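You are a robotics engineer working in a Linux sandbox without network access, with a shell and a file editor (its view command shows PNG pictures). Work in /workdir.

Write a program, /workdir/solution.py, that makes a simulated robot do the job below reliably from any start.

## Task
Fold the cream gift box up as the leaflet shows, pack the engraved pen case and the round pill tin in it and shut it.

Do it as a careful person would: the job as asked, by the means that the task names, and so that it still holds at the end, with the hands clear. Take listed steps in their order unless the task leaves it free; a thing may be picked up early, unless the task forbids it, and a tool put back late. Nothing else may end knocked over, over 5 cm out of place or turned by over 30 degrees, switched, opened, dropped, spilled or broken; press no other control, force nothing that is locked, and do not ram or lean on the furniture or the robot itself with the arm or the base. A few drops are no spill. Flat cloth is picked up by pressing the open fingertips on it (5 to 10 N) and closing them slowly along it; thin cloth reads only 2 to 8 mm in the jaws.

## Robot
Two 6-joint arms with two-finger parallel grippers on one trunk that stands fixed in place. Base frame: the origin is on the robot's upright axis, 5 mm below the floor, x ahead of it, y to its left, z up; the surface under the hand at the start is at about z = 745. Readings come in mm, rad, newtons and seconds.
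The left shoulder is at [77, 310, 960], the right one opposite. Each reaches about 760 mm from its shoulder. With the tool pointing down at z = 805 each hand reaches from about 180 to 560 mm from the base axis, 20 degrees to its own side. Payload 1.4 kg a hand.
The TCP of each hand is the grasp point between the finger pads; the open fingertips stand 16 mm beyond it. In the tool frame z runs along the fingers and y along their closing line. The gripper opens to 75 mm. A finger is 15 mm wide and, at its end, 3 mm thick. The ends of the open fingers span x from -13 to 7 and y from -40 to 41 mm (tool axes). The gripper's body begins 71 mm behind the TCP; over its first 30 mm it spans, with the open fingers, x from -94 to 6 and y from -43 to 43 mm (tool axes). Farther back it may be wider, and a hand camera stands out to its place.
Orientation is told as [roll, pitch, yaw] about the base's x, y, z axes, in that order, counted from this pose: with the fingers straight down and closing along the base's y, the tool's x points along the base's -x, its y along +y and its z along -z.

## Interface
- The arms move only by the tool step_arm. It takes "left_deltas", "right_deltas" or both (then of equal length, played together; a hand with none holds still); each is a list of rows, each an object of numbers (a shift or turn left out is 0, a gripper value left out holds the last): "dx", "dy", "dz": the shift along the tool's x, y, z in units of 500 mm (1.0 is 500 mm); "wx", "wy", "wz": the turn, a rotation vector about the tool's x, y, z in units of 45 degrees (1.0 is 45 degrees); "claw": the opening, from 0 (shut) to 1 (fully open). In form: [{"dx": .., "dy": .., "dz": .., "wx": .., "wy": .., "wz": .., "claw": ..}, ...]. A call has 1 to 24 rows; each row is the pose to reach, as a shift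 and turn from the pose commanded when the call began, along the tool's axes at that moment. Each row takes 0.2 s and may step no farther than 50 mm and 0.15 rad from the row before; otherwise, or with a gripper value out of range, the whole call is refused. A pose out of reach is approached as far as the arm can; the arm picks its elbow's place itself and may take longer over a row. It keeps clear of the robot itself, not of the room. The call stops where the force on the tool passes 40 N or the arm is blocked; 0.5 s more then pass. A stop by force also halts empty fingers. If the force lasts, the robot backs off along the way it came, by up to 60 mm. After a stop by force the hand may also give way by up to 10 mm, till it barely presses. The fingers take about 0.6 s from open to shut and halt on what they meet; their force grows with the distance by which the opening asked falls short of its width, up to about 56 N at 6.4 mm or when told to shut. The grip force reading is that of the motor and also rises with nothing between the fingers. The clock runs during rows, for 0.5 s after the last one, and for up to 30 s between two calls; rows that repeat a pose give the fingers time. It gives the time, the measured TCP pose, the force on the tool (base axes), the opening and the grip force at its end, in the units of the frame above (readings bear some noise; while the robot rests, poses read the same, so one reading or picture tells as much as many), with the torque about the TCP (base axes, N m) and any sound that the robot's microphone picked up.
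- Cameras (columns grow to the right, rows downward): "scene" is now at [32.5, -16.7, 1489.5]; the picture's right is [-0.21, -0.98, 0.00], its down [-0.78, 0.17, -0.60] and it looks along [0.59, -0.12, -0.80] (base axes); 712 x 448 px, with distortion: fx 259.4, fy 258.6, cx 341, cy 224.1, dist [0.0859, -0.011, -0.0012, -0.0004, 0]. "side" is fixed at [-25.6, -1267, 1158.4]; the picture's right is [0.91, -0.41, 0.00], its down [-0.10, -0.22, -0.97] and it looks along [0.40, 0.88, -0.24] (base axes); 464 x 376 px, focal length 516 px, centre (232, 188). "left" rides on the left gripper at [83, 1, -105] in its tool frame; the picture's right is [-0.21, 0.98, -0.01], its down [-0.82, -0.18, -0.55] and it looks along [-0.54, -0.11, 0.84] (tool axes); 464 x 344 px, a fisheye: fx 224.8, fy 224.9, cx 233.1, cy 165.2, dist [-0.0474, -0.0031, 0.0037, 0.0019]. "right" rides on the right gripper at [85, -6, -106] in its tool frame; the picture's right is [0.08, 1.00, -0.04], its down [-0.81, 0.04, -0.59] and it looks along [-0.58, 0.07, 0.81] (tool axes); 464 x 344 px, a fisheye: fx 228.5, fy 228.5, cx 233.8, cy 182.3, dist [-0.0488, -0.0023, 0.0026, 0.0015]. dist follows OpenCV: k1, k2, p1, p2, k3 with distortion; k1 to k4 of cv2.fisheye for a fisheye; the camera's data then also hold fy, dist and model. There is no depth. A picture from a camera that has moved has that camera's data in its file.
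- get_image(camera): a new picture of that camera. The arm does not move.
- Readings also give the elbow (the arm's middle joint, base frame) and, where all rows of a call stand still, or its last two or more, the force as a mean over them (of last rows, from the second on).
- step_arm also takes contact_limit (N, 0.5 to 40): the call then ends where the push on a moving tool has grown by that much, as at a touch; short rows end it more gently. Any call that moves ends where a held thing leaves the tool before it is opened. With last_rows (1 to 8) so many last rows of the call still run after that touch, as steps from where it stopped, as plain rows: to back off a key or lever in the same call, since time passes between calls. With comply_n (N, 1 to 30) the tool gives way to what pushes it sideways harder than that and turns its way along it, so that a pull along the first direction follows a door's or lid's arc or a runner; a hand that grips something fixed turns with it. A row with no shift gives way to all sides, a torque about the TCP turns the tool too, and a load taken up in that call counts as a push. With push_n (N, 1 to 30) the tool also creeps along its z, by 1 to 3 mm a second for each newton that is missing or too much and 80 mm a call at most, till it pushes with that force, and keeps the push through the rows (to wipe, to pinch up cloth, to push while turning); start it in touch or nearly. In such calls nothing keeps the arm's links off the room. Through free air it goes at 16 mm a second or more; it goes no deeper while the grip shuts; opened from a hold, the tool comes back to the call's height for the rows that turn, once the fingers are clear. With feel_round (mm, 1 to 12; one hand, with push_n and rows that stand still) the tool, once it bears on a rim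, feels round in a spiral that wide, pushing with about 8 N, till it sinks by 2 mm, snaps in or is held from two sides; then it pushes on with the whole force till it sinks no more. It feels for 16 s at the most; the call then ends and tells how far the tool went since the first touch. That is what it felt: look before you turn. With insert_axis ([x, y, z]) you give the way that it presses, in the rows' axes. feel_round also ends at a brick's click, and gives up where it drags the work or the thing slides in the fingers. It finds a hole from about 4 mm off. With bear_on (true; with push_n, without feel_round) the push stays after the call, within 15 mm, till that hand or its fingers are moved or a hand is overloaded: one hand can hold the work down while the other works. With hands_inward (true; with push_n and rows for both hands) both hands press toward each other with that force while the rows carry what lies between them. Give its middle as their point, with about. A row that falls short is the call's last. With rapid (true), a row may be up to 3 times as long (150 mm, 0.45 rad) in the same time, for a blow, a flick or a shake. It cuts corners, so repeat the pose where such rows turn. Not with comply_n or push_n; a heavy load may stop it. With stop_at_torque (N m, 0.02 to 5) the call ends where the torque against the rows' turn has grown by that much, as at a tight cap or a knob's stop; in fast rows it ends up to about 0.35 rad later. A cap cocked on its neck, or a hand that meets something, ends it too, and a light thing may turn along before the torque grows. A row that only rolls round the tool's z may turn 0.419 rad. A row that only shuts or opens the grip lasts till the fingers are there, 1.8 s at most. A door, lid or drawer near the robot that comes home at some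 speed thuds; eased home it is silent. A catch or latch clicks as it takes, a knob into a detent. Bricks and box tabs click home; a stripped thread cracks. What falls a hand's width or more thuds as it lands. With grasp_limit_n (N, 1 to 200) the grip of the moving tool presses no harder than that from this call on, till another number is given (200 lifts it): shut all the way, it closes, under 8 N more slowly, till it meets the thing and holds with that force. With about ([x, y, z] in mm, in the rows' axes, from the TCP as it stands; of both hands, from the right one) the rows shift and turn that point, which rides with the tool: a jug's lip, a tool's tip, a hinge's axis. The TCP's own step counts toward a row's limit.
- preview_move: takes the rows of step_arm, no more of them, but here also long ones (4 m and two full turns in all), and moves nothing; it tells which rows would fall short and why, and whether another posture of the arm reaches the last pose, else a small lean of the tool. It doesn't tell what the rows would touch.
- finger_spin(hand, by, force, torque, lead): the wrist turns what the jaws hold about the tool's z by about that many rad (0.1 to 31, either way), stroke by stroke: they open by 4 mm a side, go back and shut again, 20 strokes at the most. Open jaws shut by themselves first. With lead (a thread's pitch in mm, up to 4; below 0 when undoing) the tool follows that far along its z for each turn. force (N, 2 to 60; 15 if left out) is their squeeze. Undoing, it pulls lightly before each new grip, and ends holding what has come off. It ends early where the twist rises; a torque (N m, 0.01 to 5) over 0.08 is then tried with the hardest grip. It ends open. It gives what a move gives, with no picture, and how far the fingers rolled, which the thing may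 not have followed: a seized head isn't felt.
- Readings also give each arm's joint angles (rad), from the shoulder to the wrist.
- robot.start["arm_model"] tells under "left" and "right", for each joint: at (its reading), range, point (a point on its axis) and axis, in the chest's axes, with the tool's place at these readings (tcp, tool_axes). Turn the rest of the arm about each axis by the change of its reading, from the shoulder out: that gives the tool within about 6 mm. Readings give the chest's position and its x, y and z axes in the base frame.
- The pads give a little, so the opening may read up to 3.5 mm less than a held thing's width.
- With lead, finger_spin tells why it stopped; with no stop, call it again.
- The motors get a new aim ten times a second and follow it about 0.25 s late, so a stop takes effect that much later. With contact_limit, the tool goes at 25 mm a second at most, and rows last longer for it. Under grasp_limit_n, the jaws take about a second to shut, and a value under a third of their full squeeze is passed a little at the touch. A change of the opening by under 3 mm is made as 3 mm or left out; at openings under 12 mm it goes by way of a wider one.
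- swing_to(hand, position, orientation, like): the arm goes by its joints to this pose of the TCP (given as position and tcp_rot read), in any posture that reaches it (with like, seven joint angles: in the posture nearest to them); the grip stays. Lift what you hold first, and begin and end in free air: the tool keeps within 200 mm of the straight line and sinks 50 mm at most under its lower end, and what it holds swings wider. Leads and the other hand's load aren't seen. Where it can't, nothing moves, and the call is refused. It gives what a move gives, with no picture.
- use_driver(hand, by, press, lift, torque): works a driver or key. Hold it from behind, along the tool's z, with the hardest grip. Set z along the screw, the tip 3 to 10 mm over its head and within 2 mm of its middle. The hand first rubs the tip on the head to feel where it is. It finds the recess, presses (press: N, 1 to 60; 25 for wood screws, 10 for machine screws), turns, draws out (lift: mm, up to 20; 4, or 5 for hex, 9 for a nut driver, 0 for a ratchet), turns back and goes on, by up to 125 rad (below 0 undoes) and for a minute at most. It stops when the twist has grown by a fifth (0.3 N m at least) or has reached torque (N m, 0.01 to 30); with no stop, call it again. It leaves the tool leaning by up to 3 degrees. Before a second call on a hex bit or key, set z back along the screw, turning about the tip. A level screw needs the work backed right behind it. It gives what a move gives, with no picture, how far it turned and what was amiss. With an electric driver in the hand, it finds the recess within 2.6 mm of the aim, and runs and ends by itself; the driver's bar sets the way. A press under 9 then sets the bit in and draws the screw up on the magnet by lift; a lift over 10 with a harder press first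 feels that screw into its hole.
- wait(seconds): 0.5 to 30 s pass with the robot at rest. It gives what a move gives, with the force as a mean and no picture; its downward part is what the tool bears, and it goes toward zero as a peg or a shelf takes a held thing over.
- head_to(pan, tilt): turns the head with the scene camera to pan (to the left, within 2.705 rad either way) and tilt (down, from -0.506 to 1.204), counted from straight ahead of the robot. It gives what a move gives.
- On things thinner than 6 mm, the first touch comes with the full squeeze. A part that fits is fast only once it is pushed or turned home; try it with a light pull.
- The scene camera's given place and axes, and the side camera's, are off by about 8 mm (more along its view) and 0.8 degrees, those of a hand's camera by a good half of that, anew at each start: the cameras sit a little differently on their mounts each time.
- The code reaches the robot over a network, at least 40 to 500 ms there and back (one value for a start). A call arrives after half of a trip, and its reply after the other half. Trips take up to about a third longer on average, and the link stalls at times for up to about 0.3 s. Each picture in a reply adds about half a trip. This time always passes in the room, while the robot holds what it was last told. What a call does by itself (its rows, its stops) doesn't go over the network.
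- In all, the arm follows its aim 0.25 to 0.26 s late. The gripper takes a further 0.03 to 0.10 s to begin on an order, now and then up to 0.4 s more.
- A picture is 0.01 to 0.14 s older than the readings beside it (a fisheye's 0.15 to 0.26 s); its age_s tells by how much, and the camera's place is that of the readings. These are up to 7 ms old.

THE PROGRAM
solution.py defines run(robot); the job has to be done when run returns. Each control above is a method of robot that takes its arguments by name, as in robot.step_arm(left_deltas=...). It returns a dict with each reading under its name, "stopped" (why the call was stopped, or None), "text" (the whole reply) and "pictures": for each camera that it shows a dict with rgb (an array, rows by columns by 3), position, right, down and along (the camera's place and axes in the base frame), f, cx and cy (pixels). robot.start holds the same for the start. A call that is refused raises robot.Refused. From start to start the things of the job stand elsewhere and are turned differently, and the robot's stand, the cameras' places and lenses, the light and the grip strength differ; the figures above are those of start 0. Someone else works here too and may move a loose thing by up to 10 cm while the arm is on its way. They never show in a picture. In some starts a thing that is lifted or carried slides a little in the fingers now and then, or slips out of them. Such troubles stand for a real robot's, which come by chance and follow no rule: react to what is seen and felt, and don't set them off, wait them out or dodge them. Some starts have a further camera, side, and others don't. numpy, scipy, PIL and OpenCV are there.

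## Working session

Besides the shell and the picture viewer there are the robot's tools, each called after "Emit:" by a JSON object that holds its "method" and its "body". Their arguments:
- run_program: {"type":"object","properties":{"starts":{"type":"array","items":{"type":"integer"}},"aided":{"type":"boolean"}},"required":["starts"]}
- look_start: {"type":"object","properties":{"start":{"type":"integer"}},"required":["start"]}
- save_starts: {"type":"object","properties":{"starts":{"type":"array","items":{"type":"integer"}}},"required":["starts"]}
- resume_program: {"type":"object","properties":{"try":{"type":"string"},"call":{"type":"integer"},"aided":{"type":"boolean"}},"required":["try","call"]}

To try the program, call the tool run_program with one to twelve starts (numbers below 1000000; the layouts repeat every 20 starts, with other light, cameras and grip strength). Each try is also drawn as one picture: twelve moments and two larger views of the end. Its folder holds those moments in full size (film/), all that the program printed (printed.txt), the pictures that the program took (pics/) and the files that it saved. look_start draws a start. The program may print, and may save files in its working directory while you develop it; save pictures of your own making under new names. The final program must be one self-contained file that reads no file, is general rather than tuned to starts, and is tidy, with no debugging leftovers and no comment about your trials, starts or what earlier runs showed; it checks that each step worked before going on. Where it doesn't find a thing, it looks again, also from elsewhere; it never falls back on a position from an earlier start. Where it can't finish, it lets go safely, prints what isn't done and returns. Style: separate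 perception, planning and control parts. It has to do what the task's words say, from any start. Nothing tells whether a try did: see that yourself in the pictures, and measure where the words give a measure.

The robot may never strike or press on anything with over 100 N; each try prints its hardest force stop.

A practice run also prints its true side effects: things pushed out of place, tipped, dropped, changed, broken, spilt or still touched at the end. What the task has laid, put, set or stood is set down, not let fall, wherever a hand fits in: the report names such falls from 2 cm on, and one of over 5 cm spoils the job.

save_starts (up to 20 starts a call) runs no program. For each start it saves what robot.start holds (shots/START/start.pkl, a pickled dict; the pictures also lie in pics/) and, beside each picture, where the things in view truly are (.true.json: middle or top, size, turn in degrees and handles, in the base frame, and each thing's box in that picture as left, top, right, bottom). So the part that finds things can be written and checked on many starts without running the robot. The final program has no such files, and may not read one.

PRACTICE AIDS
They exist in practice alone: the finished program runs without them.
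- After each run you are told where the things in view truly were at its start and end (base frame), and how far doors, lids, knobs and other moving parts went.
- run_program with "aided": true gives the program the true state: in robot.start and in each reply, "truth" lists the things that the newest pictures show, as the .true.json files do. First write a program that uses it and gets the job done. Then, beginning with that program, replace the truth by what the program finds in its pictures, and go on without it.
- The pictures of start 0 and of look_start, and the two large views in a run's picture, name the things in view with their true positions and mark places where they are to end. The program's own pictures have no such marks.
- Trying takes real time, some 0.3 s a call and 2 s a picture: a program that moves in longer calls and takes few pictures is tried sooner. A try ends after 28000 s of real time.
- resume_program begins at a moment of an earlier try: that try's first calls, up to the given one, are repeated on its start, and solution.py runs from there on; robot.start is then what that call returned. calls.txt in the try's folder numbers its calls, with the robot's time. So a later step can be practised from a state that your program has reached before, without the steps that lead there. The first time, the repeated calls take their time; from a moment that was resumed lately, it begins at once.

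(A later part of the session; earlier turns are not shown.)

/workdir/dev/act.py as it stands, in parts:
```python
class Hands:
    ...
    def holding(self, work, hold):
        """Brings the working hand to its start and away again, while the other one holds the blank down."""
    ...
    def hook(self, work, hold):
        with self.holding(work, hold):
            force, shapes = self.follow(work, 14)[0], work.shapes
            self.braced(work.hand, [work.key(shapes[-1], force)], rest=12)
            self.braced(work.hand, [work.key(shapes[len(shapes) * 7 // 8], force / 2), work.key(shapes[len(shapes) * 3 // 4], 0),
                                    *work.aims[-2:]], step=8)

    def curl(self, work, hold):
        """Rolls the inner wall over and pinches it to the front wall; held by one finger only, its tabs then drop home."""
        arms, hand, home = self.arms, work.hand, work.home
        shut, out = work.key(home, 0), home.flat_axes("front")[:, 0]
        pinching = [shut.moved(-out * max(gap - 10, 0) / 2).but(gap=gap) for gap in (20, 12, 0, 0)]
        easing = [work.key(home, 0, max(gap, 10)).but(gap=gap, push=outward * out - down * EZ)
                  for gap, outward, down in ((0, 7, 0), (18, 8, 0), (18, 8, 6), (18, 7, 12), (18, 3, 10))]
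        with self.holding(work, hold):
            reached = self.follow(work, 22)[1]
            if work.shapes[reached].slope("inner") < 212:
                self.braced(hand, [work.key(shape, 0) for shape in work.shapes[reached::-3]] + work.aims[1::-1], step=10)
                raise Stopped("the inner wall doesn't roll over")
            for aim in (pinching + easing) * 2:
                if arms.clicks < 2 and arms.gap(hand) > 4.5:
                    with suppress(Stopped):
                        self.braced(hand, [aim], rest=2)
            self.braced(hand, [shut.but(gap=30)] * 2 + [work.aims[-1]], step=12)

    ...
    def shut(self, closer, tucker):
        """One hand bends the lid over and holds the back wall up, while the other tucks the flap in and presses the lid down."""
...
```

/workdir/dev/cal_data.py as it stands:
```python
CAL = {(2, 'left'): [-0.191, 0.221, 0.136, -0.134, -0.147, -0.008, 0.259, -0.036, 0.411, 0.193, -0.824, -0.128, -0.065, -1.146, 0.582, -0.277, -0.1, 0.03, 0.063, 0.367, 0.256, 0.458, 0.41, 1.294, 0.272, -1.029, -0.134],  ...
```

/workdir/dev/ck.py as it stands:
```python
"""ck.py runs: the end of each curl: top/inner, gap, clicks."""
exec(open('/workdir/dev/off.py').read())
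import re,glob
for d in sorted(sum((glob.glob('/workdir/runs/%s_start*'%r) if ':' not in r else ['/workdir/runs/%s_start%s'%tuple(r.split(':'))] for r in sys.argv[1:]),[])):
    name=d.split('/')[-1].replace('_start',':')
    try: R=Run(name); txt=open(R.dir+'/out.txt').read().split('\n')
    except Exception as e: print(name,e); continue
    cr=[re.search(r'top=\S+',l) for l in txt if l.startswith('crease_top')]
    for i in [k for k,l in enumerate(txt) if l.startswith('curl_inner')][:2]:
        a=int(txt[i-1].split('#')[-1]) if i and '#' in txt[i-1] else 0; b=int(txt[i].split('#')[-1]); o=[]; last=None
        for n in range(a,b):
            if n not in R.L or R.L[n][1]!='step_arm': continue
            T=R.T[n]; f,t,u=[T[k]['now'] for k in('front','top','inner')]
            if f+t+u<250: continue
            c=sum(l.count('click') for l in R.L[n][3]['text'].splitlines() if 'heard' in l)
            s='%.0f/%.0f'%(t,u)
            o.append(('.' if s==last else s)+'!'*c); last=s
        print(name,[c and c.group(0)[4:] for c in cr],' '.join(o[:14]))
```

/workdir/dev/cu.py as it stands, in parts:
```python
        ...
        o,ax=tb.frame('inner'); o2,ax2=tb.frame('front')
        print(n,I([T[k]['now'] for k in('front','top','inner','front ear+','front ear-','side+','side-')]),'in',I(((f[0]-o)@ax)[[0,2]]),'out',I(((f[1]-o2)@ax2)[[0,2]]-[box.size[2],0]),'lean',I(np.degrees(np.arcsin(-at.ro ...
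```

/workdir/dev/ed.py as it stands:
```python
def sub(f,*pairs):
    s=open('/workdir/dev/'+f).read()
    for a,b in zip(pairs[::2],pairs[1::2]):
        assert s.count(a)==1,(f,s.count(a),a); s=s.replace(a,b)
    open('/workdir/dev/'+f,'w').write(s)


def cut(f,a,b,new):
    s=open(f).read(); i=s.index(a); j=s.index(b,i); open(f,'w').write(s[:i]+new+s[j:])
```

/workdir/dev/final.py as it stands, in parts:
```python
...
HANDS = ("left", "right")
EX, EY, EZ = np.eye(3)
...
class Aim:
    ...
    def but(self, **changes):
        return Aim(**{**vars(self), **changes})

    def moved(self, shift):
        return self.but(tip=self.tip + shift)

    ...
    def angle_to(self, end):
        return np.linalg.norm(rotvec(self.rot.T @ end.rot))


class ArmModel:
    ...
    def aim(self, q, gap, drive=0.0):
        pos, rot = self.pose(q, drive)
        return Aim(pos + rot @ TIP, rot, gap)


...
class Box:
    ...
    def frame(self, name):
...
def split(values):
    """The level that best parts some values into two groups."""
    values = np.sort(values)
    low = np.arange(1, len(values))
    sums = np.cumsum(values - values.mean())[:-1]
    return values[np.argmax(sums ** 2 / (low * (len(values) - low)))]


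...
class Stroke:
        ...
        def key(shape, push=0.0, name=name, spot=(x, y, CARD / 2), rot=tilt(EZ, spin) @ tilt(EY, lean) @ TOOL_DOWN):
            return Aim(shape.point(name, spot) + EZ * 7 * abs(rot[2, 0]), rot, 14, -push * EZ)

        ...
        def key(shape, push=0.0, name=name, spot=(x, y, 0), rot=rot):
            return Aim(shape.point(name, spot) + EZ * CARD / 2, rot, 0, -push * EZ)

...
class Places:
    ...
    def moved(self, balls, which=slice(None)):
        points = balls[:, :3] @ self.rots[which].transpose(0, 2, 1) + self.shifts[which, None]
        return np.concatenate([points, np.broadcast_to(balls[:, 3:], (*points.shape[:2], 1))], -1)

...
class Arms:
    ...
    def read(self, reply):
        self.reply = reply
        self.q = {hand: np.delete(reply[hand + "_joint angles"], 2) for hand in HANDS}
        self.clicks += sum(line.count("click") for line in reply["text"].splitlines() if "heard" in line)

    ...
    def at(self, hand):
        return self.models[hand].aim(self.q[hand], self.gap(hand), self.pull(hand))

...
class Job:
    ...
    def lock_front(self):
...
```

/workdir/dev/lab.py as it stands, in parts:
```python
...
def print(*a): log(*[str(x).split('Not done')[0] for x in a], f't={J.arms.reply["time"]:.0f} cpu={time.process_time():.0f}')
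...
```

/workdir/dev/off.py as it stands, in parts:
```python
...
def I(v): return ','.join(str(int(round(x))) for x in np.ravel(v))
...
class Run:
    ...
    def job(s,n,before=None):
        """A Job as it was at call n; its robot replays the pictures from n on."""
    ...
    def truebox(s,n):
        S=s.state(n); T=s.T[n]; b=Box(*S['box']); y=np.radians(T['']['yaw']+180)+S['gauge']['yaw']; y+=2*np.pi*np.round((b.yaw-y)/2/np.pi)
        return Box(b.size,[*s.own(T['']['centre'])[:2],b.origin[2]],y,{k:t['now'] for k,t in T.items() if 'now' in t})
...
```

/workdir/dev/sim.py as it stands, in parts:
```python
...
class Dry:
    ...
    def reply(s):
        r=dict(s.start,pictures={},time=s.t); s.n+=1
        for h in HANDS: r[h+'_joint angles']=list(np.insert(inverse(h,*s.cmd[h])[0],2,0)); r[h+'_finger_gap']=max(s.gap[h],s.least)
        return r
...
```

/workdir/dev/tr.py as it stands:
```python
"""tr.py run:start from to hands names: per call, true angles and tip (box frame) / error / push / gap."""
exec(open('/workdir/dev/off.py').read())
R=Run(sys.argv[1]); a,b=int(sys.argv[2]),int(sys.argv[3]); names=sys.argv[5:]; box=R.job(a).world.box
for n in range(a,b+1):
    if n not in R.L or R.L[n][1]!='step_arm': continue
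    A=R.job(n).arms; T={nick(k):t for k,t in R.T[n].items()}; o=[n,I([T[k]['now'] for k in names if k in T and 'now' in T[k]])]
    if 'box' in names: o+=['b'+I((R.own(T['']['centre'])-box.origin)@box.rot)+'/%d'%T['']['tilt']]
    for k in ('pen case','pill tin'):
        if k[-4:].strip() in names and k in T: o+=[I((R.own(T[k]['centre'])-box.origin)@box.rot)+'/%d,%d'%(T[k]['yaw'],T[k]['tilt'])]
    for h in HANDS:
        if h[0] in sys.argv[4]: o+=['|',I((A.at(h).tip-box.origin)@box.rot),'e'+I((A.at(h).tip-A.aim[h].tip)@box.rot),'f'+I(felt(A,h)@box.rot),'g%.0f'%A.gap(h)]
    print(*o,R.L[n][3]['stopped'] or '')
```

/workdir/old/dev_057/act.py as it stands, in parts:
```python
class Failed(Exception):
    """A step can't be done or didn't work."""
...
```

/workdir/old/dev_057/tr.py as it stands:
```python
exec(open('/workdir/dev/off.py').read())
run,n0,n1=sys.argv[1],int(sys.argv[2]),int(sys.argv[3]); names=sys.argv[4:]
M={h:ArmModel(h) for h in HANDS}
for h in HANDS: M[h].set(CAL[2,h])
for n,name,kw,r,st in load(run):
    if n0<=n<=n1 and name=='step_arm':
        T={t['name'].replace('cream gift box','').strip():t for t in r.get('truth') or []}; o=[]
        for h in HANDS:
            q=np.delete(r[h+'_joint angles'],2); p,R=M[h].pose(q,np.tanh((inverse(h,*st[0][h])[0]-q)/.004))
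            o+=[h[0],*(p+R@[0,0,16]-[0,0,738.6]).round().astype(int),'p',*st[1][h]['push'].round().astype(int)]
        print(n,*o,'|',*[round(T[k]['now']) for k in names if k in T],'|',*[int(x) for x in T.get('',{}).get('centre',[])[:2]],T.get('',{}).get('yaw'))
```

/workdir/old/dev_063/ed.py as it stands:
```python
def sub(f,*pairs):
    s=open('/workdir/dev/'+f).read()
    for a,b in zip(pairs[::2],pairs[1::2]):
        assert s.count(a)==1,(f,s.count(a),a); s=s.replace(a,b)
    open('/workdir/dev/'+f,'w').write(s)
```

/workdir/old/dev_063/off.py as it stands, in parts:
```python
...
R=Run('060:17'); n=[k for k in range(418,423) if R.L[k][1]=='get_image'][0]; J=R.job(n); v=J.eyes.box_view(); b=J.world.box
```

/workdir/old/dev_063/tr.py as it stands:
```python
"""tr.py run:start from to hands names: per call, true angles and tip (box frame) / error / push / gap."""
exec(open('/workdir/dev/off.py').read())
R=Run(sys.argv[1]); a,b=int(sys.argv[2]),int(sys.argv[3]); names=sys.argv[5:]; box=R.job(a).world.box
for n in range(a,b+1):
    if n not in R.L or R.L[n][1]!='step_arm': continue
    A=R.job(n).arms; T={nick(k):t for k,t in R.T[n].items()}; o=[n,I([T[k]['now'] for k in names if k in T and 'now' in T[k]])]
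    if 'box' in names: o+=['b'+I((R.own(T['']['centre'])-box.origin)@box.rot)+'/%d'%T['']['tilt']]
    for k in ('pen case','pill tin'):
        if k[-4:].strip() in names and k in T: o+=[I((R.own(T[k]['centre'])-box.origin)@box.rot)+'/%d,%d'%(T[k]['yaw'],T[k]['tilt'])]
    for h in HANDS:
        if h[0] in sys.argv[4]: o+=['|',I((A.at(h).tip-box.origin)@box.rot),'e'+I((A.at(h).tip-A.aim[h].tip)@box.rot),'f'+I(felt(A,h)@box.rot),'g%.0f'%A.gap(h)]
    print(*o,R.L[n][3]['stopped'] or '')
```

```bash
cd /workdir/dev && cat res mk; cat lab.py | cut -c1-220
```

```text
#!/bin/bash
# res run:start:n … : builds solution.py for resume_program at these calls (TWEAK=file adds a file)
cd /workdir/dev; bash mk; python - "$@" <<'P'
exec(open('/workdir/dev/off.py').read()); o=[]
for a in sys.argv[1:]:
    r,n=a.rsplit(':',1); R=Run(r); n=int(n); assert n in R.S, sorted(R.S); R.S[n]['pal']=R.pal()
    o.append(([*R.last[n]['chest position'],R.last[n]['time']/20],zlib.compress(pickle.dumps(R.S[n])),list(R.T[n].values()),n))
open('/tmp/resume.py','w').write(f'\nRESUMES={o!r}\n')
P
bash mk lab.py /tmp/resume.py $TWEAK
cd /workdir/dev; cat kin.py shape.py cam.py see.py plan.py ctl.py act.py job.py > /workdir/dev/final.py; cat final.py "$@" > ../solution.py


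import pickle, time, builtins, traceback, zlib
np.set_printoptions(precision=1, suppress=True, linewidth=200)
SHORT = {'lid flap':'flap','right front ear':'front ear-','left front ear':'front ear+','right back ear':'back ear-','left back ear':'back ear+','left lid wing':'wing+','right lid wing':'wing-','lid':'lid','inner wall':'
def nick(k): return k.replace('ront ear', 'e').replace('ack ear', 'e').replace('side', 's').replace('wing', 'w')
def log(*a, end='\n'):
    with open('out.txt', 'a') as f: builtins.print(*a, file=f, end=end)
class Rec:
    def __init__(s, robot):
        s.r = robot; s.start = START; s.Refused = robot.Refused; s.n = globals().get('RESUME_N', -1) + 1; s.T = {}; s.f = open('log.pkl', 'wb'); s.state = lambda: None; s.peak = {}
        s.note('start', {}, dict(START, truth=globals().get('RESUME_T', START.get('truth'))))
    def note(s, name, kw, r):
        for t in r.get('truth') or []:
            k = t['name'].replace('cream gift box', '').strip(); k = SHORT.get(k, k); s.T[k] = dict(t, n=s.n)
            if 'now' in t: s.peak[k] = max(s.peak.get(k, 0), t['now'])
        for l in r.get('text', '').split('\n'):
            if 'heard' in l: log(f'({l.strip()[:30]} #{s.n})', end=' ')
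        pickle.dump((s.n, name, kw, r, s.state()), s.f); s.f.flush()
    def __getattr__(s, name):
        def f(**kw):
            r = getattr(s.r, name)(**kw); s.n += 1; s.note(name, kw, r); return r
        return f
def label(step): return (step.func.__name__[3:7] + ':' + nick(step.args[0])) if hasattr(step, 'func') else step.__name__[3:]
def wrap(cls, name, after=None, before=None):
    f = getattr(cls, name)
    def g(*a, **k):
        if before: before(*a, **k)
        r = f(*a, **k)
        if after: after(r, *a, **k)
        return r
    setattr(cls, name, g)
def snapshot(e=None):
    w, A, E = J.world, J.arms, J.eyes; b = w.box
    S = dict(box=(b.size, b.origin, b.yaw, b.angles), table=vars(w.table), things={k: (t.size, t.centre, t.yaw) for k, t in w.things.items()}, scores={h: A.models[h].scores for h in HANDS},
             cam=(E.first.pos, E.first.rot, E.first.bloom), pal=E.palettes, sent={h: vars(a) for h, a in A.sent.items()}, aim={h: vars(a) for h, a in A.aim.items()}, drive=A.drive, gauge=G, stage=STAGE[0], clicks=A.click
    with open('states.pkl', 'ab') as f: pickle.dump((R.n, S), f)
def restore():
    S = pickle.loads(zlib.decompress(RESUME)); w, A, E = J.world, J.arms, J.eyes
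    w.box = Box(*S['box']); w.table = Table.__new__(Table); vars(w.table).update(S['table']); w.things = {k: Thing(*t) for k, t in S['things'].items()}; w.doubt = 0
    for h in HANDS: A.models[h].set(S['scores'][h]); A.sent[h] = Aim(**S['sent'][h]); A.aim[h] = Aim(**S['aim'][h])
    A.drive, A.clicks = S['drive'], S['clicks']; G.update(S['gauge']); E.palettes = S['pal']; E.first = World(); E.first.pos, E.first.rot, E.first.bloom = S['cam']; E.height, E.rim = w.box.origin[2], Rim(w.box)
    STAGE[0] = S['stage']
    for k in list(J.stages)[:max(S['stage'], 1)]: del J.stages[k]
G = {'seen': {}}; STAGE = [0]
def own(c): return turn(EZ, G['yaw']) @ (np.array(c) - G['true']) + G['mine']
def tracked(r, E, expected, *more):
    b, T = J.world.box, R.T; o = []
    for k, a in b.angles.items():
        t = T.get(k, {}).get('now', a); old = G['seen'].get(k, (0, 0))
        if abs(t - old[0]) > 3 or abs(a - old[1]) > 4 or abs(expected.angles[k] - old[1]) > 8:
            o.append(f"{nick(k)}={t:.0f}" + (f"^{R.peak[k]:.0f}" if R.peak.get(k, -99) > t + 8 else '') + (f"~{a:.0f}" if abs(a - t) > 3 else '')); G['seen'][k] = t, a
    if '' in T and np.linalg.norm((b.origin - own(T['']['centre']))[:2]) > 2.5: o.append(f"poserr{(b.origin - own(T['']['centre']))[:2]}")
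    if np.linalg.norm(b.origin - expected.origin) > 8 or abs(b.yaw - expected.yaw) > .05: o.append('at %.0f,%.0f,%.0f' % (*b.origin[:2], np.degrees(b.yaw)))
    m = misfit(G.pop('view'), b)
    if m.sum() > 5: o.append(f'misfit{m}')
    R.peak.clear(); log('->', *o, f'#{R.n}'); snapshot(expected)
def adopted(r, E, b):
    T = R.T.get('')
    if T: G.update(true=np.array(T['centre']), mine=b.origin, yaw=(b.yaw - np.radians(T['yaw'])) % (2 * np.pi) - np.pi)
def found(r, E, name, hand=None, near=None):
    t, T = J.world.things.get(name), R.T.get(name)
    e = (t.centre - own(T['centre']))[:2].round() if t and T else t and t.centre[:2].round()
    log(f"see {name[-4:].strip()}{'/' + hand[0] if hand else ''}", e if r else 'NO', end=' ')
def stopped(s, *a): Exception.__init__(s, *a); log(f'STOP#{R.n}({str(a[0])[:45]})', end=' ')
Stopped.__init__ = stopped
wrap(Eyes, 'track', tracked); wrap(Eyes, 'adopt', adopted); wrap(Eyes, 'find_thing', found)
wrap(Eyes, 'box_view', lambda r, E, *a: G.update(view=r))
wrap(Eyes, 'box_moved', lambda r, E: (lambda m: m > 5 and log(f'MOVED? {m:.0f}', end=' '))(misfit(G.pop('view'), J.world.box)[0]))
_cal = calibrate
def calibrate(box, scene, views):
    b, sh = _cal(box, scene, views)
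    log(*(('cal', b.size, b.origin, round(np.degrees(b.yaw)), ''.join(str(min(int(x * 10), 9)) for x in sh), f'#{R.n}') if views else (f'{sh[0]:.2f}',)), end=' '); return b, sh
wrap(Job, 'survey', lambda r, s: (log(), snapshot()))
wrap(Job, 'arrange', lambda r, s, step, vary=0: log(label(step), r[0].hand[0] + '/'.join(f'{x.margin:.0f}' for x in r), end=' '))
wrap(Planner, 'rearrangement', lambda r, s, step, w: log(f"[{label(step)}>{'none' if r is None else ('drag' if r[1] is to_drag else '') + '%.0f,%.0f,%.0f' % (*r[0].origin[:2], np.degrees(r[0].yaw))}]", end=' '))
wrap(Planner, 'thing_move', lambda r, s, name, goals, v: log(f'<{name}>%.0f,%.0f>' % tuple(r.goal.centre[:2]), end=' '))
def made(r, job, robot):
    global J; J = job
    R.state = lambda: dict(sent={h: vars(a) for h, a in J.arms.sent.items()}, aim={h: vars(a) for h, a in J.arms.aim.items()}, drive=dict(J.arms.drive))
    for i, (k, f) in enumerate(list(job.stages.items())): job.stages[k] = lambda f=f, i=i: (STAGE.__setitem__(0, i), f())
    if 'RESUME' in globals(): restore(); snapshot()
    if 'tweak' in globals(): tweak(job)
wrap(Job, '__init__', made)
_run = run
def print(*a): log(*[str(x).split('Not done')[0] for x in a], f't={J.arms.reply["time"]:.0f} cpu={time.process_time():.0f}')
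def run(robot):
    global START; START = robot.wait(seconds=.5) if 'RESUMES' in globals() else robot.start
    if 'RESUMES' in globals(): globals().update(zip(('RESUME', 'RESUME_T', 'RESUME_N'), min(RESUMES, key=lambda r: np.abs(np.array(r[0]) - np.r_[START['chest position'], START['time'] / 20]).sum())[1:]))
    global R; R = Rec(robot)
    try: _run(R)
    except Exception: log(traceback.format_exc()[-900:])
```

```bash
cd /workdir/dev && python tr.py 074:27 424 434 l front top inner box | cut -c1-120; for s in 074_start22 074_start25 071_start19 071_start12 071_start14 074_start32; do echo $s $(grep "^raise_front\|^crease_top\|^curl\|^press" ../runs/$s/out.txt | sed 's/^\(.\{6\}\).*#/\1#/' | tr '\n' ' '); done
```

```text
424 43,-1,12 b-1,-1,0/0 | -20,175,102 e0,0,-2 f0,0,0 g28 
425 43,-1,12 b-1,-1,0/0 | -21,124,37 e-1,0,-1 f0,0,0 g28 
426 43,-1,12 b-1,-1,0/0 | -21,124,37 e-1,0,-1 f0,0,0 g28 
427 42,3,10 b-1,-1,0/0 | -22,123,36 e-2,-2,-2 f0,1,1 g3 
428 40,36,9 b-1,0,0/0 | -22,126,34 e-2,-1,0 f0,3,-4 g2 
429 44,69,28 b-1,0,0/0 | -21,121,39 e-1,-9,14 f1,6,-10 g4 
430 43,71,27 b-1,0,0/0 | -21,122,39 e-1,-8,14 f1,6,-10 g4 
431 40,56,10 b-1,0,0/0 | -21,125,37 e-1,-1,2 f0,0,0 g2 
432 42,39,14 b-1,0,0/0 | -19,106,116 e1,0,0 f0,0,0 g24 
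433 42,39,14 b-1,0,0/0 | 49,319,364 e0,0,1 f0,0,0 g24 
074_start22 raise_#374 crease#394 curl_i#431
074_start25 raise_#370 crease#388 curl_i#429
071_start19 raise_#383 crease#401 curl_i#443 curl_i#479 curl_i#517
071_start12 raise_#335 crease#353 curl_i#394 curl_i#422
071_start14 raise_#394 crease#425 curl_i#477 curl_i#505
074_start32 raise_#353 crease#371 curl_i#415 press_#429 curl_i#469 press_#479
```

```bash
cd /workdir/dev && cat > cr.py <<'E'
"""cr.py runs: creasing the top: grip place and what was reached."""
exec(open('/workdir/dev/off.py').read())
import re,glob
for d in sorted(sum((glob.glob('/workdir/runs/%s_start*'%r) for r in sys.argv[1:]),[])):
    name=d.split('/')[-1].replace('_start',':'); R=Run(name); txt=open(R.dir+'/out.txt').read().split('\n')
    for i in [k for k,l in enumerate(txt) if 'crease_top ' in l][:2]:
        a=int(txt[i-1].split('#')[-1]) if i and '#' in txt[i-1] else min(R.L); b=int(txt[i].split('#')[-1])
        ns=[n for n in range(a,b) if n in R.L and R.L[n][1]=='step_arm']; m=max(ns,key=lambda n:R.T[n]['top']['now']); o=[]
        for n in (m-3,m):
            A=R.job(n).arms; tb=R.truebox(n); og,ax=tb.frame('inner'); h=min(HANDS,key=lambda h:np.linalg.norm(A.at(h).tip-og)); at=A.at(h)
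            o+=[I([R.T[n][k]['now'] for k in('front','top','inner')]),'tip',I(((at.tip-og)@ax)[[0,2]]),'rel %.0f'%np.degrees(np.arcsin(at.rot[:,2]@ax[:,2])),'g%.1f/%.0f'%(at.gap,A.reply[h+'_grip_force']),'e',I(((at.tip-A.aim[h].tip)@tb.rot)[1:]),'%.0f'%np.degrees(at.angle_to(A.aim[h])),'|']
        print(name,*o)
E
python cr.py 071 074
```

```text
071:10 44,3,7 tip -5,-1 rel 1 g2.3/53 e 0,-1 1 | 27,101,10 tip -8,1 rel 1 g2.5/53 e 1,0 1 |
071:11 43,-1,16 tip -6,-3 rel 3 g28.4/0 e 0,-1 0 | 20,104,16 tip -6,0 rel 2 g2.7/51 e 3,-3 0 |
071:12 44,0,10 tip -5,-2 rel 4 g28.1/0 e 1,0 0 | 24,105,10 tip -5,1 rel 1 g2.3/51 e 0,-1 1 |
071:13 45,0,8 tip -6,0 rel 1 g2.3/57 e -1,-1 0 | 24,101,14 tip -4,2 rel 1 g2.3/57 e 0,0 1 |
071:14 46,-1,8 tip -5,-5 rel 4 g28.1/0 e 0,-2 0 | 30,99,10 tip -7,0 rel 1 g2.5/51 e -1,3 1 |
071:15 43,3,7 tip -6,-1 rel 2 g2.5/57 e 0,-2 0 | 34,95,9 tip -7,1 rel 1 g2.5/58 e -3,6 1 |
071:16 44,3,6 tip -7,-1 rel 2 g2.4/54 e -2,-3 1 | 42,84,13 tip -9,1 rel 2 g2.8/54 e -6,11 1 |
071:18 44,1,7 tip -6,0 rel 2 g2.3/51 e 0,-1 0 | 34,89,18 tip -5,1 rel 3 g2.9/51 e -4,8 1 |
071:19 42,5,6 tip -6,0 rel 2 g2.6/59 e -1,-1 0 | 36,88,16 tip -6,-1 rel 3 g2.9/60 e -2,9 1 |
071:4 46,0,8 tip -6,-5 rel 2 g28.1/0 e 0,-3 1 | 24,107,7 tip -5,-2 rel 1 g2.2/59 e 0,2 1 |
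074:20 43,1,9 tip -6,-2 rel 2 g2.5/56 e 0,-2 1 | 29,99,11 tip -7,1 rel 2 g2.5/56 e -1,2 1 |
074:22 45,2,7 tip -7,0 rel 2 g2.4/59 e -2,-1 0 | 48,74,18 tip -8,2 rel 3 g3.1/59 e -9,12 1 |
074:23 44,2,5 tip -8,1 rel 1 g2.4/57 e 0,-2 0 | 38,84,18 tip -5,2 rel 3 g2.9/56 e -4,10 1 |
074:25 44,-1,12 tip -6,-2 rel 2 g28.1/0 e 1,0 0 | 17,109,13 tip -3,2 rel 1 g2.5/56 e 2,-6 1 |
074:27 42,3,10 tip -7,0 rel 2 g2.6/58 e -2,-2 1 | 43,71,27 tip -6,3 rel 4 g3.6/58 e -8,14 1 |
074:29 42,6,6 tip -7,-1 rel 2 g2.6/53 e -2,-2 0 | 30,90,21 tip -7,0 rel 3 g3.2/52 e 0,4 1 |
074:32 45,-2,13 tip -6,-3 rel 3 g28.3/0 e 1,-2 0 | 26,101,13 tip -6,1 rel 2 g2.6/50 e 1,0 1 |
074:34 44,-1,11 tip -8,0 rel 3 g28.1/0 e -3,-2 0 | 30,102,7 tip -6,1 rel 1 g2.3/51 e -1,2 1 |
074:37 47,-1,7 tip -5,-4 rel 3 g28.1/0 e 0,-1 0 | 22,106,11 tip -5,0 rel 1 g2.6/50 e 1,-2 1 |
074:39 40,7,5 tip -7,1 rel 2 g2.4/59 e -1,-3 1 | 36,91,11 tip -7,0 rel 2 g2.4/59 e -3,9 1 |
```

```bash
cd /workdir/dev && python - <<'E'
from ed import sub, cut
cut('act.py', '        pinching = [shut.moved', '        with self.holding(work, hold):\n            reached', '''
        def pinching(gap):
            return shut.moved(-out * max(gap - 10, 0) / 2).but(gap=gap)

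        def easing(gap, *pushes):
            return [work.key(home, 0, max(gap, 10)).but(gap=gap, push=outward * out - down * EZ) for outward, down in pushes]

        gently = [pinching(20), pinching(15), *easing(15, (3, 0)), *easing(22, (4, 3), (7, 5), (10, 7), (13, 9), (7, 12))]
        firmly = [pinching(12), pinching(0), *easing(0, (7, 0)), *easing(18, (8, 0), (8, 6), (7, 12), (3, 10))]
''')
sub('act.py','for aim in (pinching + easing) * 2:','for aim in gently + firmly:')
E
sed -n '/def curl/,/def press_tabs/p' act.py
cat > /tmp/tw.py <<'E'

def tweak(job):
    def only():
        do=job.do
        def once(step,*a):
            do(step,*a)
            if step is to_curl_inner: raise Failed('end')
        job.do=once; job.lock_front()
    job.stages={'x':only}
E
TWEAK=/tmp/tw.py bash res 074:27:439 071:12:353 071:14:425 071:19:401 074:32:371 074:25:388 074:27:419 074:22:374
```

```text
    def curl(self, work, hold):
        """Rolls the inner wall over and pinches it to the front wall; held by one finger only, its tabs then drop home."""
        arms, hand, home = self.arms, work.hand, work.home
        shut, out = work.key(home, 0), home.flat_axes("front")[:, 0]

        def pinching(gap):
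            return shut.moved(-out * max(gap - 10, 0) / 2).but(gap=gap)

        def easing(gap, *pushes):
            return [work.key(home, 0, max(gap, 10)).but(gap=gap, push=outward * out - down * EZ) for outward, down in pushes]

        gently = [pinching(20), pinching(15), *easing(15, (3, 0)), *easing(22, (4, 3), (7, 5), (10, 7), (13, 9), (7, 12))]
        firmly = [pinching(12), pinching(0), *easing(0, (7, 0)), *easing(18, (8, 0), (8, 6), (7, 12), (3, 10))]
        with self.holding(work, hold):
            reached = self.follow(work, 22)[1]
            if work.shapes[reached].slope("inner") < 212:
                self.braced(hand, [work.key(shape, 0) for shape in work.shapes[reached::-3]] + work.aims[1::-1], step=10)
                raise Stopped("the inner wall doesn't roll over")
            for aim in gently + firmly:
                if arms.clicks < 2 and arms.gap(hand) > 4.5:
                    with suppress(Stopped):
                        self.braced(hand, [aim], rest=2)
            self.braced(hand, [shut.but(gap=30)] * 2 + [work.aims[-1]], step=12)

    def press_tabs(self, stroke):
```

Emit:
{"method": "resume_program", "body": {"try": "074_start27", "call": 439, "aided": true}}

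```text
start 27: the program ran to its end; ended at 1114 s after 48 calls; force stops 0; side effects: none; picture: runs/075_start27/film.png
truly, at the start (base frame, mm): cream gift box middle [360.0, 168.0, 750.0], turned 171.0 degrees; engraved pen case middle [490.0, -247.0, 759.0], turned 24.0 degrees; cream gift box inside top [360.0, 166.0, 752.0], turned 171.0 degrees; round pill tin middle [209.0, 352.0, 759.0], turned 171.0 degrees; cream gift box right front ear middle [262.0, 291.0, 750.0], turned to -0.0 degrees (shut 90.0, open 0.0); cream gift box right side middle [245.0, 186.0, 750.0], turned to 0.0 degrees (shut 90.0, open 0.0); cream gift box front wall middle [378.0, 275.0, 750.0], turned to -0.0 degrees (shut 90.0, open 0.0); cream gift box wall top middle [383.0, 305.0, 750.0], turned to -0.0 degrees (shut 90.0, open 0.0); cream gift box inner wall middle [387.0, 334.0, 750.0], turned to -0.0 degrees (shut 90.0, open 0.0); cream gift box right back ear middle [228.0, 80.0, 750.0], turned to 0.0 degrees (shut 90.0, open 0.0); cream gift box left front ear middle [493.0, 253.0, 750.0], turned to -0.0 degrees (shut 90.0, open 0.0); cream gift box lid flap middle [310.0, -139.0, 750.0], turned to 0.0 degrees (shut 90.0, open 0.0); cream gift box back wall middle [343.0, 60.0, 750.0], turned to -0.0 degrees (shut 90.0, open 0.0); cream gift box left side middle [476.0, 149.0, 750.0], turned to 0.0 degrees (shut 90.0, open 0.0); cream gift box left back ear middle [458.0, 43.0, 750.0], turned to 0.0 degrees (shut 90.0, open 0.0); cream gift box right lid wing middle [220.0, -28.0, 750.0], turned to 0.0 degrees (shut 90.0, open 0.0)
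truly, at the end (base frame, mm): cream gift box middle [358.0, 85.0, 751.0], turned -178.0 degrees; engraved pen case middle [539.0, -323.0, 759.0], turned 24.0 degrees; cream gift box inside top [359.0, 84.0, 752.0], turned -178.0 degrees; round pill tin middle [298.0, 489.0, 759.0], turned 124.0 degrees; cream gift box wall top middle [355.0, 200.0, 797.0], turned to 41.4 degrees (shut 90.0, open 0.0); cream gift box inner wall middle [356.0, 175.0, 810.0], turned to 65.3 degrees (shut 90.0, open 0.0); cream gift box front wall middle [355.0, 184.0, 772.0], turned to 51.9 degrees (shut 90.0, open 0.0); cream gift box left front ear middle [421.0, 167.0, 780.0], turned to 88.0 degrees (shut 90.0, open 0.0); cream gift box lid flap middle [368.0, -225.0, 751.0], turned to 0.0 degrees (shut 90.0, open 0.0); cream gift box right front ear middle [291.0, 163.0, 780.0], turned to 88.0 degrees (shut 90.0, open 0.0)
truly, parts that move: cream gift box right front ear turns from 90 (shut) to 0 (open) degrees: -0 at the start, -16.9 to 156.4 on the way, 88 at the end; cream gift box right side turns from 90 (shut) to 0 (open) degrees: 0 at the start, 0 to 142.4 on the way, 84.5 at the end; cream gift box front wall turns from 90 (shut) to 0 (open) degrees: -0 at the start, -0.8 to 90.9 on the way, 51.9 at the end; cream gift box wall top turns from 90 (shut) to 0 (open) degrees: -0 at the start, -1.1 to 72.8 on the way, 41.4 at the end; cream gift box inner wall turns from 90 (shut) to 0 (open) degrees: -0 at the start, -0 to 110.4 on the way, 65.3 at the end; cream gift box right back ear turns from 90 (shut) to 0 (open) degrees: 0 at the start, -16.9 to 157.3 on the way, 89.6 at the end; cream gift box left front ear turns from 90 (shut) to 0 (open) degrees: -0 at the start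, -17.1 to 157.1 on the way, 88 at the end; cream gift box lid flap turns from 90 (shut) to 0 (open) degrees: 0 at the start, 0 to 0 on the way, 0 at the end
```

Emit:
{"method": "resume_program", "body": {"try": "071_start19", "call": 401, "aided": true}}

```text
start 19: the program ran to its end; ended at 1006 s after 51 calls; force stops 0; side effects: none; picture: runs/076_start19/film.png
truly, at the start (base frame, mm): cream gift box middle [307.0, -66.0, 751.0], turned 171.0 degrees; engraved pen case middle [408.0, -514.0, 760.0], turned -177.0 degrees; cream gift box inside top [307.0, -67.0, 753.0], turned 171.0 degrees; round pill tin middle [299.0, 316.0, 759.0], turned 135.0 degrees; cream gift box front wall middle [323.0, 43.0, 751.0], turned to -0.0 degrees (shut 90.0, open 0.0); cream gift box wall top middle [328.0, 72.0, 751.0], turned to -0.0 degrees (shut 90.0, open 0.0); cream gift box right front ear middle [201.0, 61.0, 751.0], turned to -0.0 degrees (shut 90.0, open 0.0); cream gift box inner wall middle [332.0, 101.0, 751.0], turned to -0.0 degrees (shut 90.0, open 0.0); cream gift box right side middle [184.0, -47.0, 751.0], turned to 0.0 degrees (shut 90.0, open 0.0); cream gift box left front ear middle [445.0, 24.0, 751.0], turned to -0.0 degrees (shut 90.0, open 0.0); cream gift box left side middle [429.0, -84.0, 751.0], turned to 0.0 degrees (shut 90.0, open 0.0); cream gift box lid flap middle [260.0, -376.0, 751.0], turned to 0.0 degrees (shut 90.0, open 0.0); cream gift box back wall middle [290.0, -174.0, 751.0], turned to -0.0 degrees (shut 90.0, open 0.0); cream gift box right back ear middle [168.0, -155.0, 751.0], turned to 0.0 degrees (shut 90.0, open 0.0); cream gift box left back ear middle [413.0, -192.0, 751.0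], turned to 0.0 degrees (shut 90.0, open 0.0); cream gift box lid middle [275.0, -277.0, 751.0], turned to 0.0 degrees (shut 90.0, open 0.0)
truly, at the end (base frame, mm): cream gift box middle [387.0, 125.0, 751.0], turned 170.0 degrees; engraved pen case middle [408.0, -514.0, 760.0], turned -177.0 degrees; cream gift box inside top [387.0, 124.0, 753.0], turned 170.0 degrees; round pill tin middle [266.0, 391.0, 759.0], turned 134.0 degrees; cream gift box wall top middle [401.0, 204.0, 804.0], turned to 80.0 degrees (shut 90.0, open 0.0); cream gift box leaflet middle [600.0, -234.0, 882.0], turned -92.0 degrees; cream gift box right front ear middle [333.0, 216.0, 778.0], turned to 89.6 degrees (shut 90.0, open 0.0); cream gift box front wall middle [401.0, 208.0, 777.0], turned to 89.5 degrees (shut 90.0, open 0.0); cream gift box inner wall middle [400.0, 201.0, 779.0], turned to 99.1 degrees (shut 90.0, open 0.0); cream gift box left front ear middle [468.0, 193.0, 778.0], turned to 89.6 degrees (shut 90.0, open 0.0); cream gift box lid flap middle [335.0, -185.0, 751.0], turned to 0.0 degrees (shut 90.0, open 0.0)
truly, parts that move: cream gift box front wall turns from 90 (shut) to 0 (open) degrees: -0 at the start, -0.9 to 90.7 on the way, 89.5 at the end; cream gift box wall top turns from 90 (shut) to 0 (open) degrees: -0 at the start, -0.3 to 98 on the way, 80 at the end; cream gift box right front ear turns from 90 (shut) to 0 (open) degrees: -0 at the start, -18.9 to 156.4 on the way, 89.6 at the end; cream gift box inner wall turns from 90 (shut) to 0 (open) degrees: -0 at the start, -0 to 109.2 on the way, 99.1 at the end; cream gift box right side turns from 90 (shut) to 0 (open) degrees: 0 at the start, 0 to 144.3 on the way, 88.7 at the end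; cream gift box left front ear turns from 90 (shut) to 0 (open) degrees: -0 at the start, -10.7 to 157.2 on the way, 89.6 at the end; cream gift box left side turns from 90 (shut) to 0 (open) degrees: 0 at the start, 0 to 139.7 on the way, 88.7 at the end; cream gift box lid flap turns from 90 (shut) to 0 (open) degrees: 0 at the start, 0 to 0 on the way, 0 at the end
```

Emit:
{"method": "resume_program", "body": {"try": "074_start32", "call": 371, "aided": true}}

```text
start 32: the program ran to its end; ended at 958 s after 45 calls; force stops 0; side effects: none; picture: runs/077_start32/film.png
truly, at the start (base frame, mm): cream gift box middle [352.0, 49.0, 737.0], turned 152.0 degrees; engraved pen case middle [470.0, -336.0, 745.0], turned 19.0 degrees; cream gift box inside top [351.0, 47.0, 738.0], turned 152.0 degrees; round pill tin middle [461.0, 439.0, 745.0], turned 37.0 degrees; cream gift box back wall middle [297.0, -52.0, 737.0], turned to -0.0 degrees (shut 90.0, open 0.0); cream gift box lid middle [245.0, -148.0, 737.0], turned to 0.0 degrees (shut 90.0, open 0.0); cream gift box left back ear middle [399.0, -106.0, 737.0], turned to 0.0 degrees (shut 90.0, open 0.0); cream gift box left lid wing middle [337.0, -201.0, 737.0], turned to 0.0 degrees (shut 90.0, open 0.0); cream gift box right front ear middle [305.0, 205.0, 737.0], turned to -0.0 degrees (shut 90.0, open 0.0); cream gift box right side middle [250.0, 104.0, 737.0], turned to 0.0 degrees (shut 90.0, open 0.0); cream gift box right back ear middle [196.0, 3.0, 737.0], turned to 0.0 degrees (shut 90.0, open 0.0); cream gift box right lid wing middle [151.0, -101.0, 737.0], turned to 0.0 degrees (shut 90.0, open 0.0); cream gift box left side middle [453.0, -6.0, 737.0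], turned to 0.0 degrees (shut 90.0, open 0.0); cream gift box front wall middle [406.0, 150.0, 737.0], turned to -0.0 degrees (shut 90.0, open 0.0); cream gift box wall top middle [419.0, 173.0, 737.0], turned to -0.0 degrees (shut 90.0, open 0.0); cream gift box lid flap middle [196.0, -241.0, 737.0], turned to 0.0 degrees (shut 90.0, open 0.0)
truly, at the end (base frame, mm): cream gift box middle [365.0, 62.0, 737.0], turned 180.0 degrees; engraved pen case middle [470.0, -336.0, 745.0], turned 19.0 degrees; cream gift box inside top [365.0, 61.0, 738.0], turned 180.0 degrees; round pill tin middle [461.0, 439.0, 745.0], turned 37.0 degrees; cream gift box lid flap middle [364.0, -266.0, 737.0], turned to 0.0 degrees (shut 90.0, open 0.0); cream gift box wall top middle [365.0, 151.0, 784.0], turned to 80.8 degrees (shut 90.0, open 0.0)
truly, parts that move: cream gift box back wall turns from 90 (shut) to 0 (open) degrees: -0 at the start, -0.7 to 1 on the way, -0 at the end; cream gift box lid turns from 90 (shut) to 0 (open) degrees: 0 at the start, 0 to 0.7 on the way, -0 at the end; cream gift box left back ear turns from 90 (shut) to 0 (open) degrees: 0 at the start, -19.5 to 155.9 on the way, 88.8 at the end; cream gift box left lid wing turns from 90 (shut) to 0 (open) degrees: 0 at the start, 0 to 0 on the way, 0 at the end; cream gift box right front ear turns from 90 (shut) to 0 (open) degrees: -0 at the start, -18.7 to 156.7 on the way, 89.6 at the end; cream gift box right side turns from 90 (shut) to 0 (open) degrees: 0 at the start, 0 to 143.4 on the way, 88.6 at the end; cream gift box right back ear turns from 90 (shut) to 0 (open) degrees: 0 at the start, -20.5 to 157.3 on the way, 89.6 at the end; cream gift box right lid wing turns from 90 (shut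) to 0 (open) degrees: 0 at the start, 0 to 0 on the way, 0 at the end
```

```bash
cd /workdir/dev && python - <<'E'
from ed import sub
sub('ck.py',"s='%.0f/%.0f'%(t,u)","s='%.0f:%.1f'%(t,-np.cos(np.radians(np.cumsum([f,t,u])))@[H,6.4,H])","    cr=[","    H=R.job(max(R.L)).world.box.size[2]; cr=[","o[:14]","o[-21:-3]","f+t+u<250","f+t+u<245")
E
python ck.py 075 076 077; python tr.py 075:27 456 476 l front top inner | cut -c1-100
```

```text
075:27 [] 73:17.1 73:13.3 73:13.1 72:12.4 72:12.2 71:11.5 70:10.5 70:10.3 68:8.0 70:5.8 70:5.9 70:6.0
076:19 [] 97:24.9 82:18.6 78:16.6 . . 78:16.5 . 78:16.4 70:8.3 71:5.9 . 74:5.9 77:6.0 80:5.9 . 80:7.1 .
077:32 [] 98:25.5 92:22.6 86:19.6 88:20.4 . 88:20.3 . 88:20.2 82:18.5 81:18.1 71:6.0 77:6.0 79:6.0 80:6.0!! 81:7.1 .
456 91,63,39 | -2,59,40 e-2,-1,6 f1,-3,-5 g51 
457 90,63,47 | -2,61,38 e-2,0,9 f0,-5,-10 g48 stopped in row 2 (left hand): the held thing left the 
458 91,63,59 | -2,60,30 e-2,-1,3 f0,-4,-7 g45 
459 89,65,73 | -2,66,25 e-2,1,5 f0,-4,-9 g38 stopped in row 3 (left hand): the held thing left the t
460 88,71,83 | -3,70,16 e-3,2,1 f0,-4,-8 g30 stopped in row 8 (left hand): the held thing left the t
461 89,73,95 | -2,72,15 e-2,-2,2 f0,0,-1 g18 
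462 89,73,100 | -2,74,14 e-2,-2,1 f0,0,0 g15 
463 89,73,100 | -2,76,15 e-2,-6,1 f1,4,1 g15 
464 89,72,102 | -1,81,14 e-1,-5,0 f0,5,-2 g23 
465 89,72,102 | -2,82,14 e-2,-4,0 f0,8,-3 g23 
466 90,71,103 | -3,84,13 e-3,-2,0 f0,10,-5 g23 
467 90,70,105 | -2,85,13 e-2,-1,0 f0,13,-8 g23 
468 90,70,106 | -2,83,9 e-2,-2,-5 f0,8,-8 g23 
469 90,68,109 | -1,76,6 e-1,-2,-8 f0,1,4 g11 
470 90,70,110 | -1,77,6 e-1,-2,-8 f0,1,4 g8 
471 90,70,110 | 0,79,6 e0,0,-7 f0,7,3 g8 
472 90,70,110 | -1,85,6 e-1,2,-8 f0,8,4 g19 
473 90,70,110 | -1,85,6 e-1,2,-8 f0,8,-2 g19 
474 90,70,110 | 0,85,3 e0,2,-11 f0,7,-5 g19 
475 90,70,110 | 1,83,3 e1,0,-10 f0,3,-3 g19 
476 52,41,65 | 1,86,83 e1,-4,-1 f0,1,1 g30 
```

```bash
cd /workdir/dev && python ck.py 074:32 071:12 071:14 071:19 074:22 074:34 074:39 074:25 | cut -c1-200
```

```text
071:12 ['60^105~63'] 97:25.2 88:20.6 87:20.3 85:19.8 82:17.7 . . 82:17.8 72:11.7 70:5.9 . . 70:7.4 . 70:7.5 .
071:12 ['60^105~63'] 70:8.0 . . 70:8.1 . 70:8.2 . 70:8.3 70:8.4 . . 70:9.4 71:5.9 . 71:6.0 80:6.0!! 80:7.1 .
071:14 ['56^99'] 77:20.2 72:13.3 70:5.9 . 71:5.9 70:7.4 70:7.3 70:7.4 . 71:5.9 . . 78:6.0 . 79:7.1 .
071:14 ['56^99'] . . . . . . . . . . . . 80:7.1 . . .!! . .
071:19 ['49^88'] 95:25.1 73:13.5 70:5.9 . . 70:7.4 . . 70:7.5 69:5.9 . 70:5.8 69:7.4 69:7.3 69:7.4 70:7.4
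071:19 ['49^88'] 70:8.1 . . 70:9.2 70:5.9 . 70:5.8 76:5.9 78:6.0 78:7.2 78:7.1 78:5.9 . . 80:5.9 . 80:7.1 .
074:22 ['40^74~47'] 97:25.1 83:18.7 71:5.9 . . 76:6.0 77:6.0 80:6.0 80:6.1 80:7.1 .!! . .
074:25 ['60^109~66'] 98:26.2 91:22.3 88:21.5 88:21.1 86:20.3 86:20.2 . . . 86:20.1 73:14.5 70:5.9 . . 78:5.9 80:5.9!! 81:7.1
074:32 ['57^101~52'] 84:19.1 83:18.8 83:18.2 84:18.5 . . . . 71:12.0 70:5.9 . . 70:7.4 70:7.3 . . 70:7.4 70:7.5
074:32 ['57^101~52'] 70:5.9 . . 70:7.4 70:7.3 . . . 70:9.3 70:5.9 . . 72:6.0 73:5.9 78:6.0 . 78:7.2 .
074:34 ['58^102'] 87:20.1 71:11.1 71:5.9 . 71:6.0 73:6.0 74:6.0 76:6.0 78:5.9 79:7.1 . 80:5.9 . . 81:6.0!! 81:7.2 .
074:39 ['51^91'] 97:27.2 85:19.8 71:11.4 72:5.8 . 72:5.9 74:6.0 . 79:5.9 80:6.0 80:7.1 .!! . .
```

```bash
cd /workdir/dev && python - <<'E'
from ed import sub, cut
cut('act.py', '\n        def pinching(gap):', '        with self.holding(work, hold):\n            reached', '''        pinching = [shut.moved(-out * max(gap - 10, 0) / 2).but(gap=gap) for gap in (20, 12, 0, 0)]
        easing = [work.key(home, 0, max(gap, 10)).but(gap=gap, push=outward * out - down * EZ)
                  for gap, outward, down in ((0, 10, 0), (11.5, 10, 0), (15, 10, 5), (15, 10, 10), (15, 18, 18), (15, 8, 12), (15, 3, 10))]
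''')
sub('act.py','for aim in gently + firmly:','for aim in (pinching + easing) * 2:')
E
TWEAK=/tmp/tw.py bash res 074:27:439 071:12:353 071:14:425 071:19:401 074:32:371 074:25:388 074:27:419 074:22:374
```

```text
(no output)
```

Emit:
{"method": "resume_program", "body": {"try": "074_start27", "call": 439, "aided": true}}

```text
start 27: the program ran to its end; ended at 1125 s after 56 calls; force stops 0; side effects: none; picture: runs/078_start27/film.png
truly, at the start (base frame, mm): cream gift box middle [360.0, 168.0, 750.0], turned 171.0 degrees; engraved pen case middle [490.0, -247.0, 759.0], turned 24.0 degrees; cream gift box inside top [360.0, 166.0, 752.0], turned 171.0 degrees; round pill tin middle [209.0, 352.0, 759.0], turned 171.0 degrees; cream gift box right front ear middle [262.0, 291.0, 750.0], turned to -0.0 degrees (shut 90.0, open 0.0); cream gift box right side middle [245.0, 186.0, 750.0], turned to 0.0 degrees (shut 90.0, open 0.0); cream gift box front wall middle [378.0, 275.0, 750.0], turned to -0.0 degrees (shut 90.0, open 0.0); cream gift box wall top middle [383.0, 305.0, 750.0], turned to -0.0 degrees (shut 90.0, open 0.0); cream gift box inner wall middle [387.0, 334.0, 750.0], turned to -0.0 degrees (shut 90.0, open 0.0); cream gift box right back ear middle [228.0, 80.0, 750.0], turned to 0.0 degrees (shut 90.0, open 0.0); cream gift box left front ear middle [493.0, 253.0, 750.0], turned to -0.0 degrees (shut 90.0, open 0.0); cream gift box lid flap middle [310.0, -139.0, 750.0], turned to 0.0 degrees (shut 90.0, open 0.0); cream gift box back wall middle [343.0, 60.0, 750.0], turned to -0.0 degrees (shut 90.0, open 0.0); cream gift box left side middle [476.0, 149.0, 750.0], turned to 0.0 degrees (shut 90.0,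 open 0.0); cream gift box left back ear middle [458.0, 43.0, 750.0], turned to 0.0 degrees (shut 90.0, open 0.0); cream gift box right lid wing middle [220.0, -28.0, 750.0], turned to 0.0 degrees (shut 90.0, open 0.0)
truly, at the end (base frame, mm): cream gift box middle [358.0, 89.0, 751.0], turned -178.0 degrees; engraved pen case middle [539.0, -323.0, 759.0], turned 24.0 degrees; cream gift box inside top [358.0, 88.0, 752.0], turned -178.0 degrees; round pill tin middle [298.0, 489.0, 759.0], turned 124.0 degrees; cream gift box wall top middle [355.0, 204.0, 797.0], turned to 40.0 degrees (shut 90.0, open 0.0); cream gift box inner wall middle [356.0, 179.0, 810.0], turned to 65.7 degrees (shut 90.0, open 0.0); cream gift box front wall middle [355.0, 187.0, 772.0], turned to 52.0 degrees (shut 90.0, open 0.0); cream gift box left front ear middle [421.0, 170.0, 780.0], turned to 88.0 degrees (shut 90.0, open 0.0); cream gift box lid flap middle [368.0, -222.0, 751.0], turned to 0.0 degrees (shut 90.0, open 0.0); cream gift box right front ear middle [291.0, 166.0, 780.0], turned to 88.0 degrees (shut 90.0, open 0.0)
truly, parts that move: cream gift box right front ear turns from 90 (shut) to 0 (open) degrees: -0 at the start, -0 to 97 on the way, 88 at the end; cream gift box right side turns from 90 (shut) to 0 (open) degrees: 0 at the start, 0 to 88.3 on the way, 84.5 at the end; cream gift box front wall turns from 90 (shut) to 0 (open) degrees: -0 at the start, -0 to 90.9 on the way, 52 at the end; cream gift box wall top turns from 90 (shut) to 0 (open) degrees: -0 at the start, -0 to 70.9 on the way, 40 at the end; cream gift box inner wall turns from 90 (shut) to 0 (open) degrees: -0 at the start, -0 to 112.6 on the way, 65.7 at the end; cream gift box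 right back ear turns from 90 (shut) to 0 (open) degrees: 0 at the start, 0 to 89.7 on the way, 89.5 at the end; cream gift box left front ear turns from 90 (shut) to 0 (open) degrees: -0 at the start, -0 to 97 on the way, 88 at the end; cream gift box lid flap turns from 90 (shut) to 0 (open) degrees: 0 at the start, 0 to 0 on the way, 0 at the end
```

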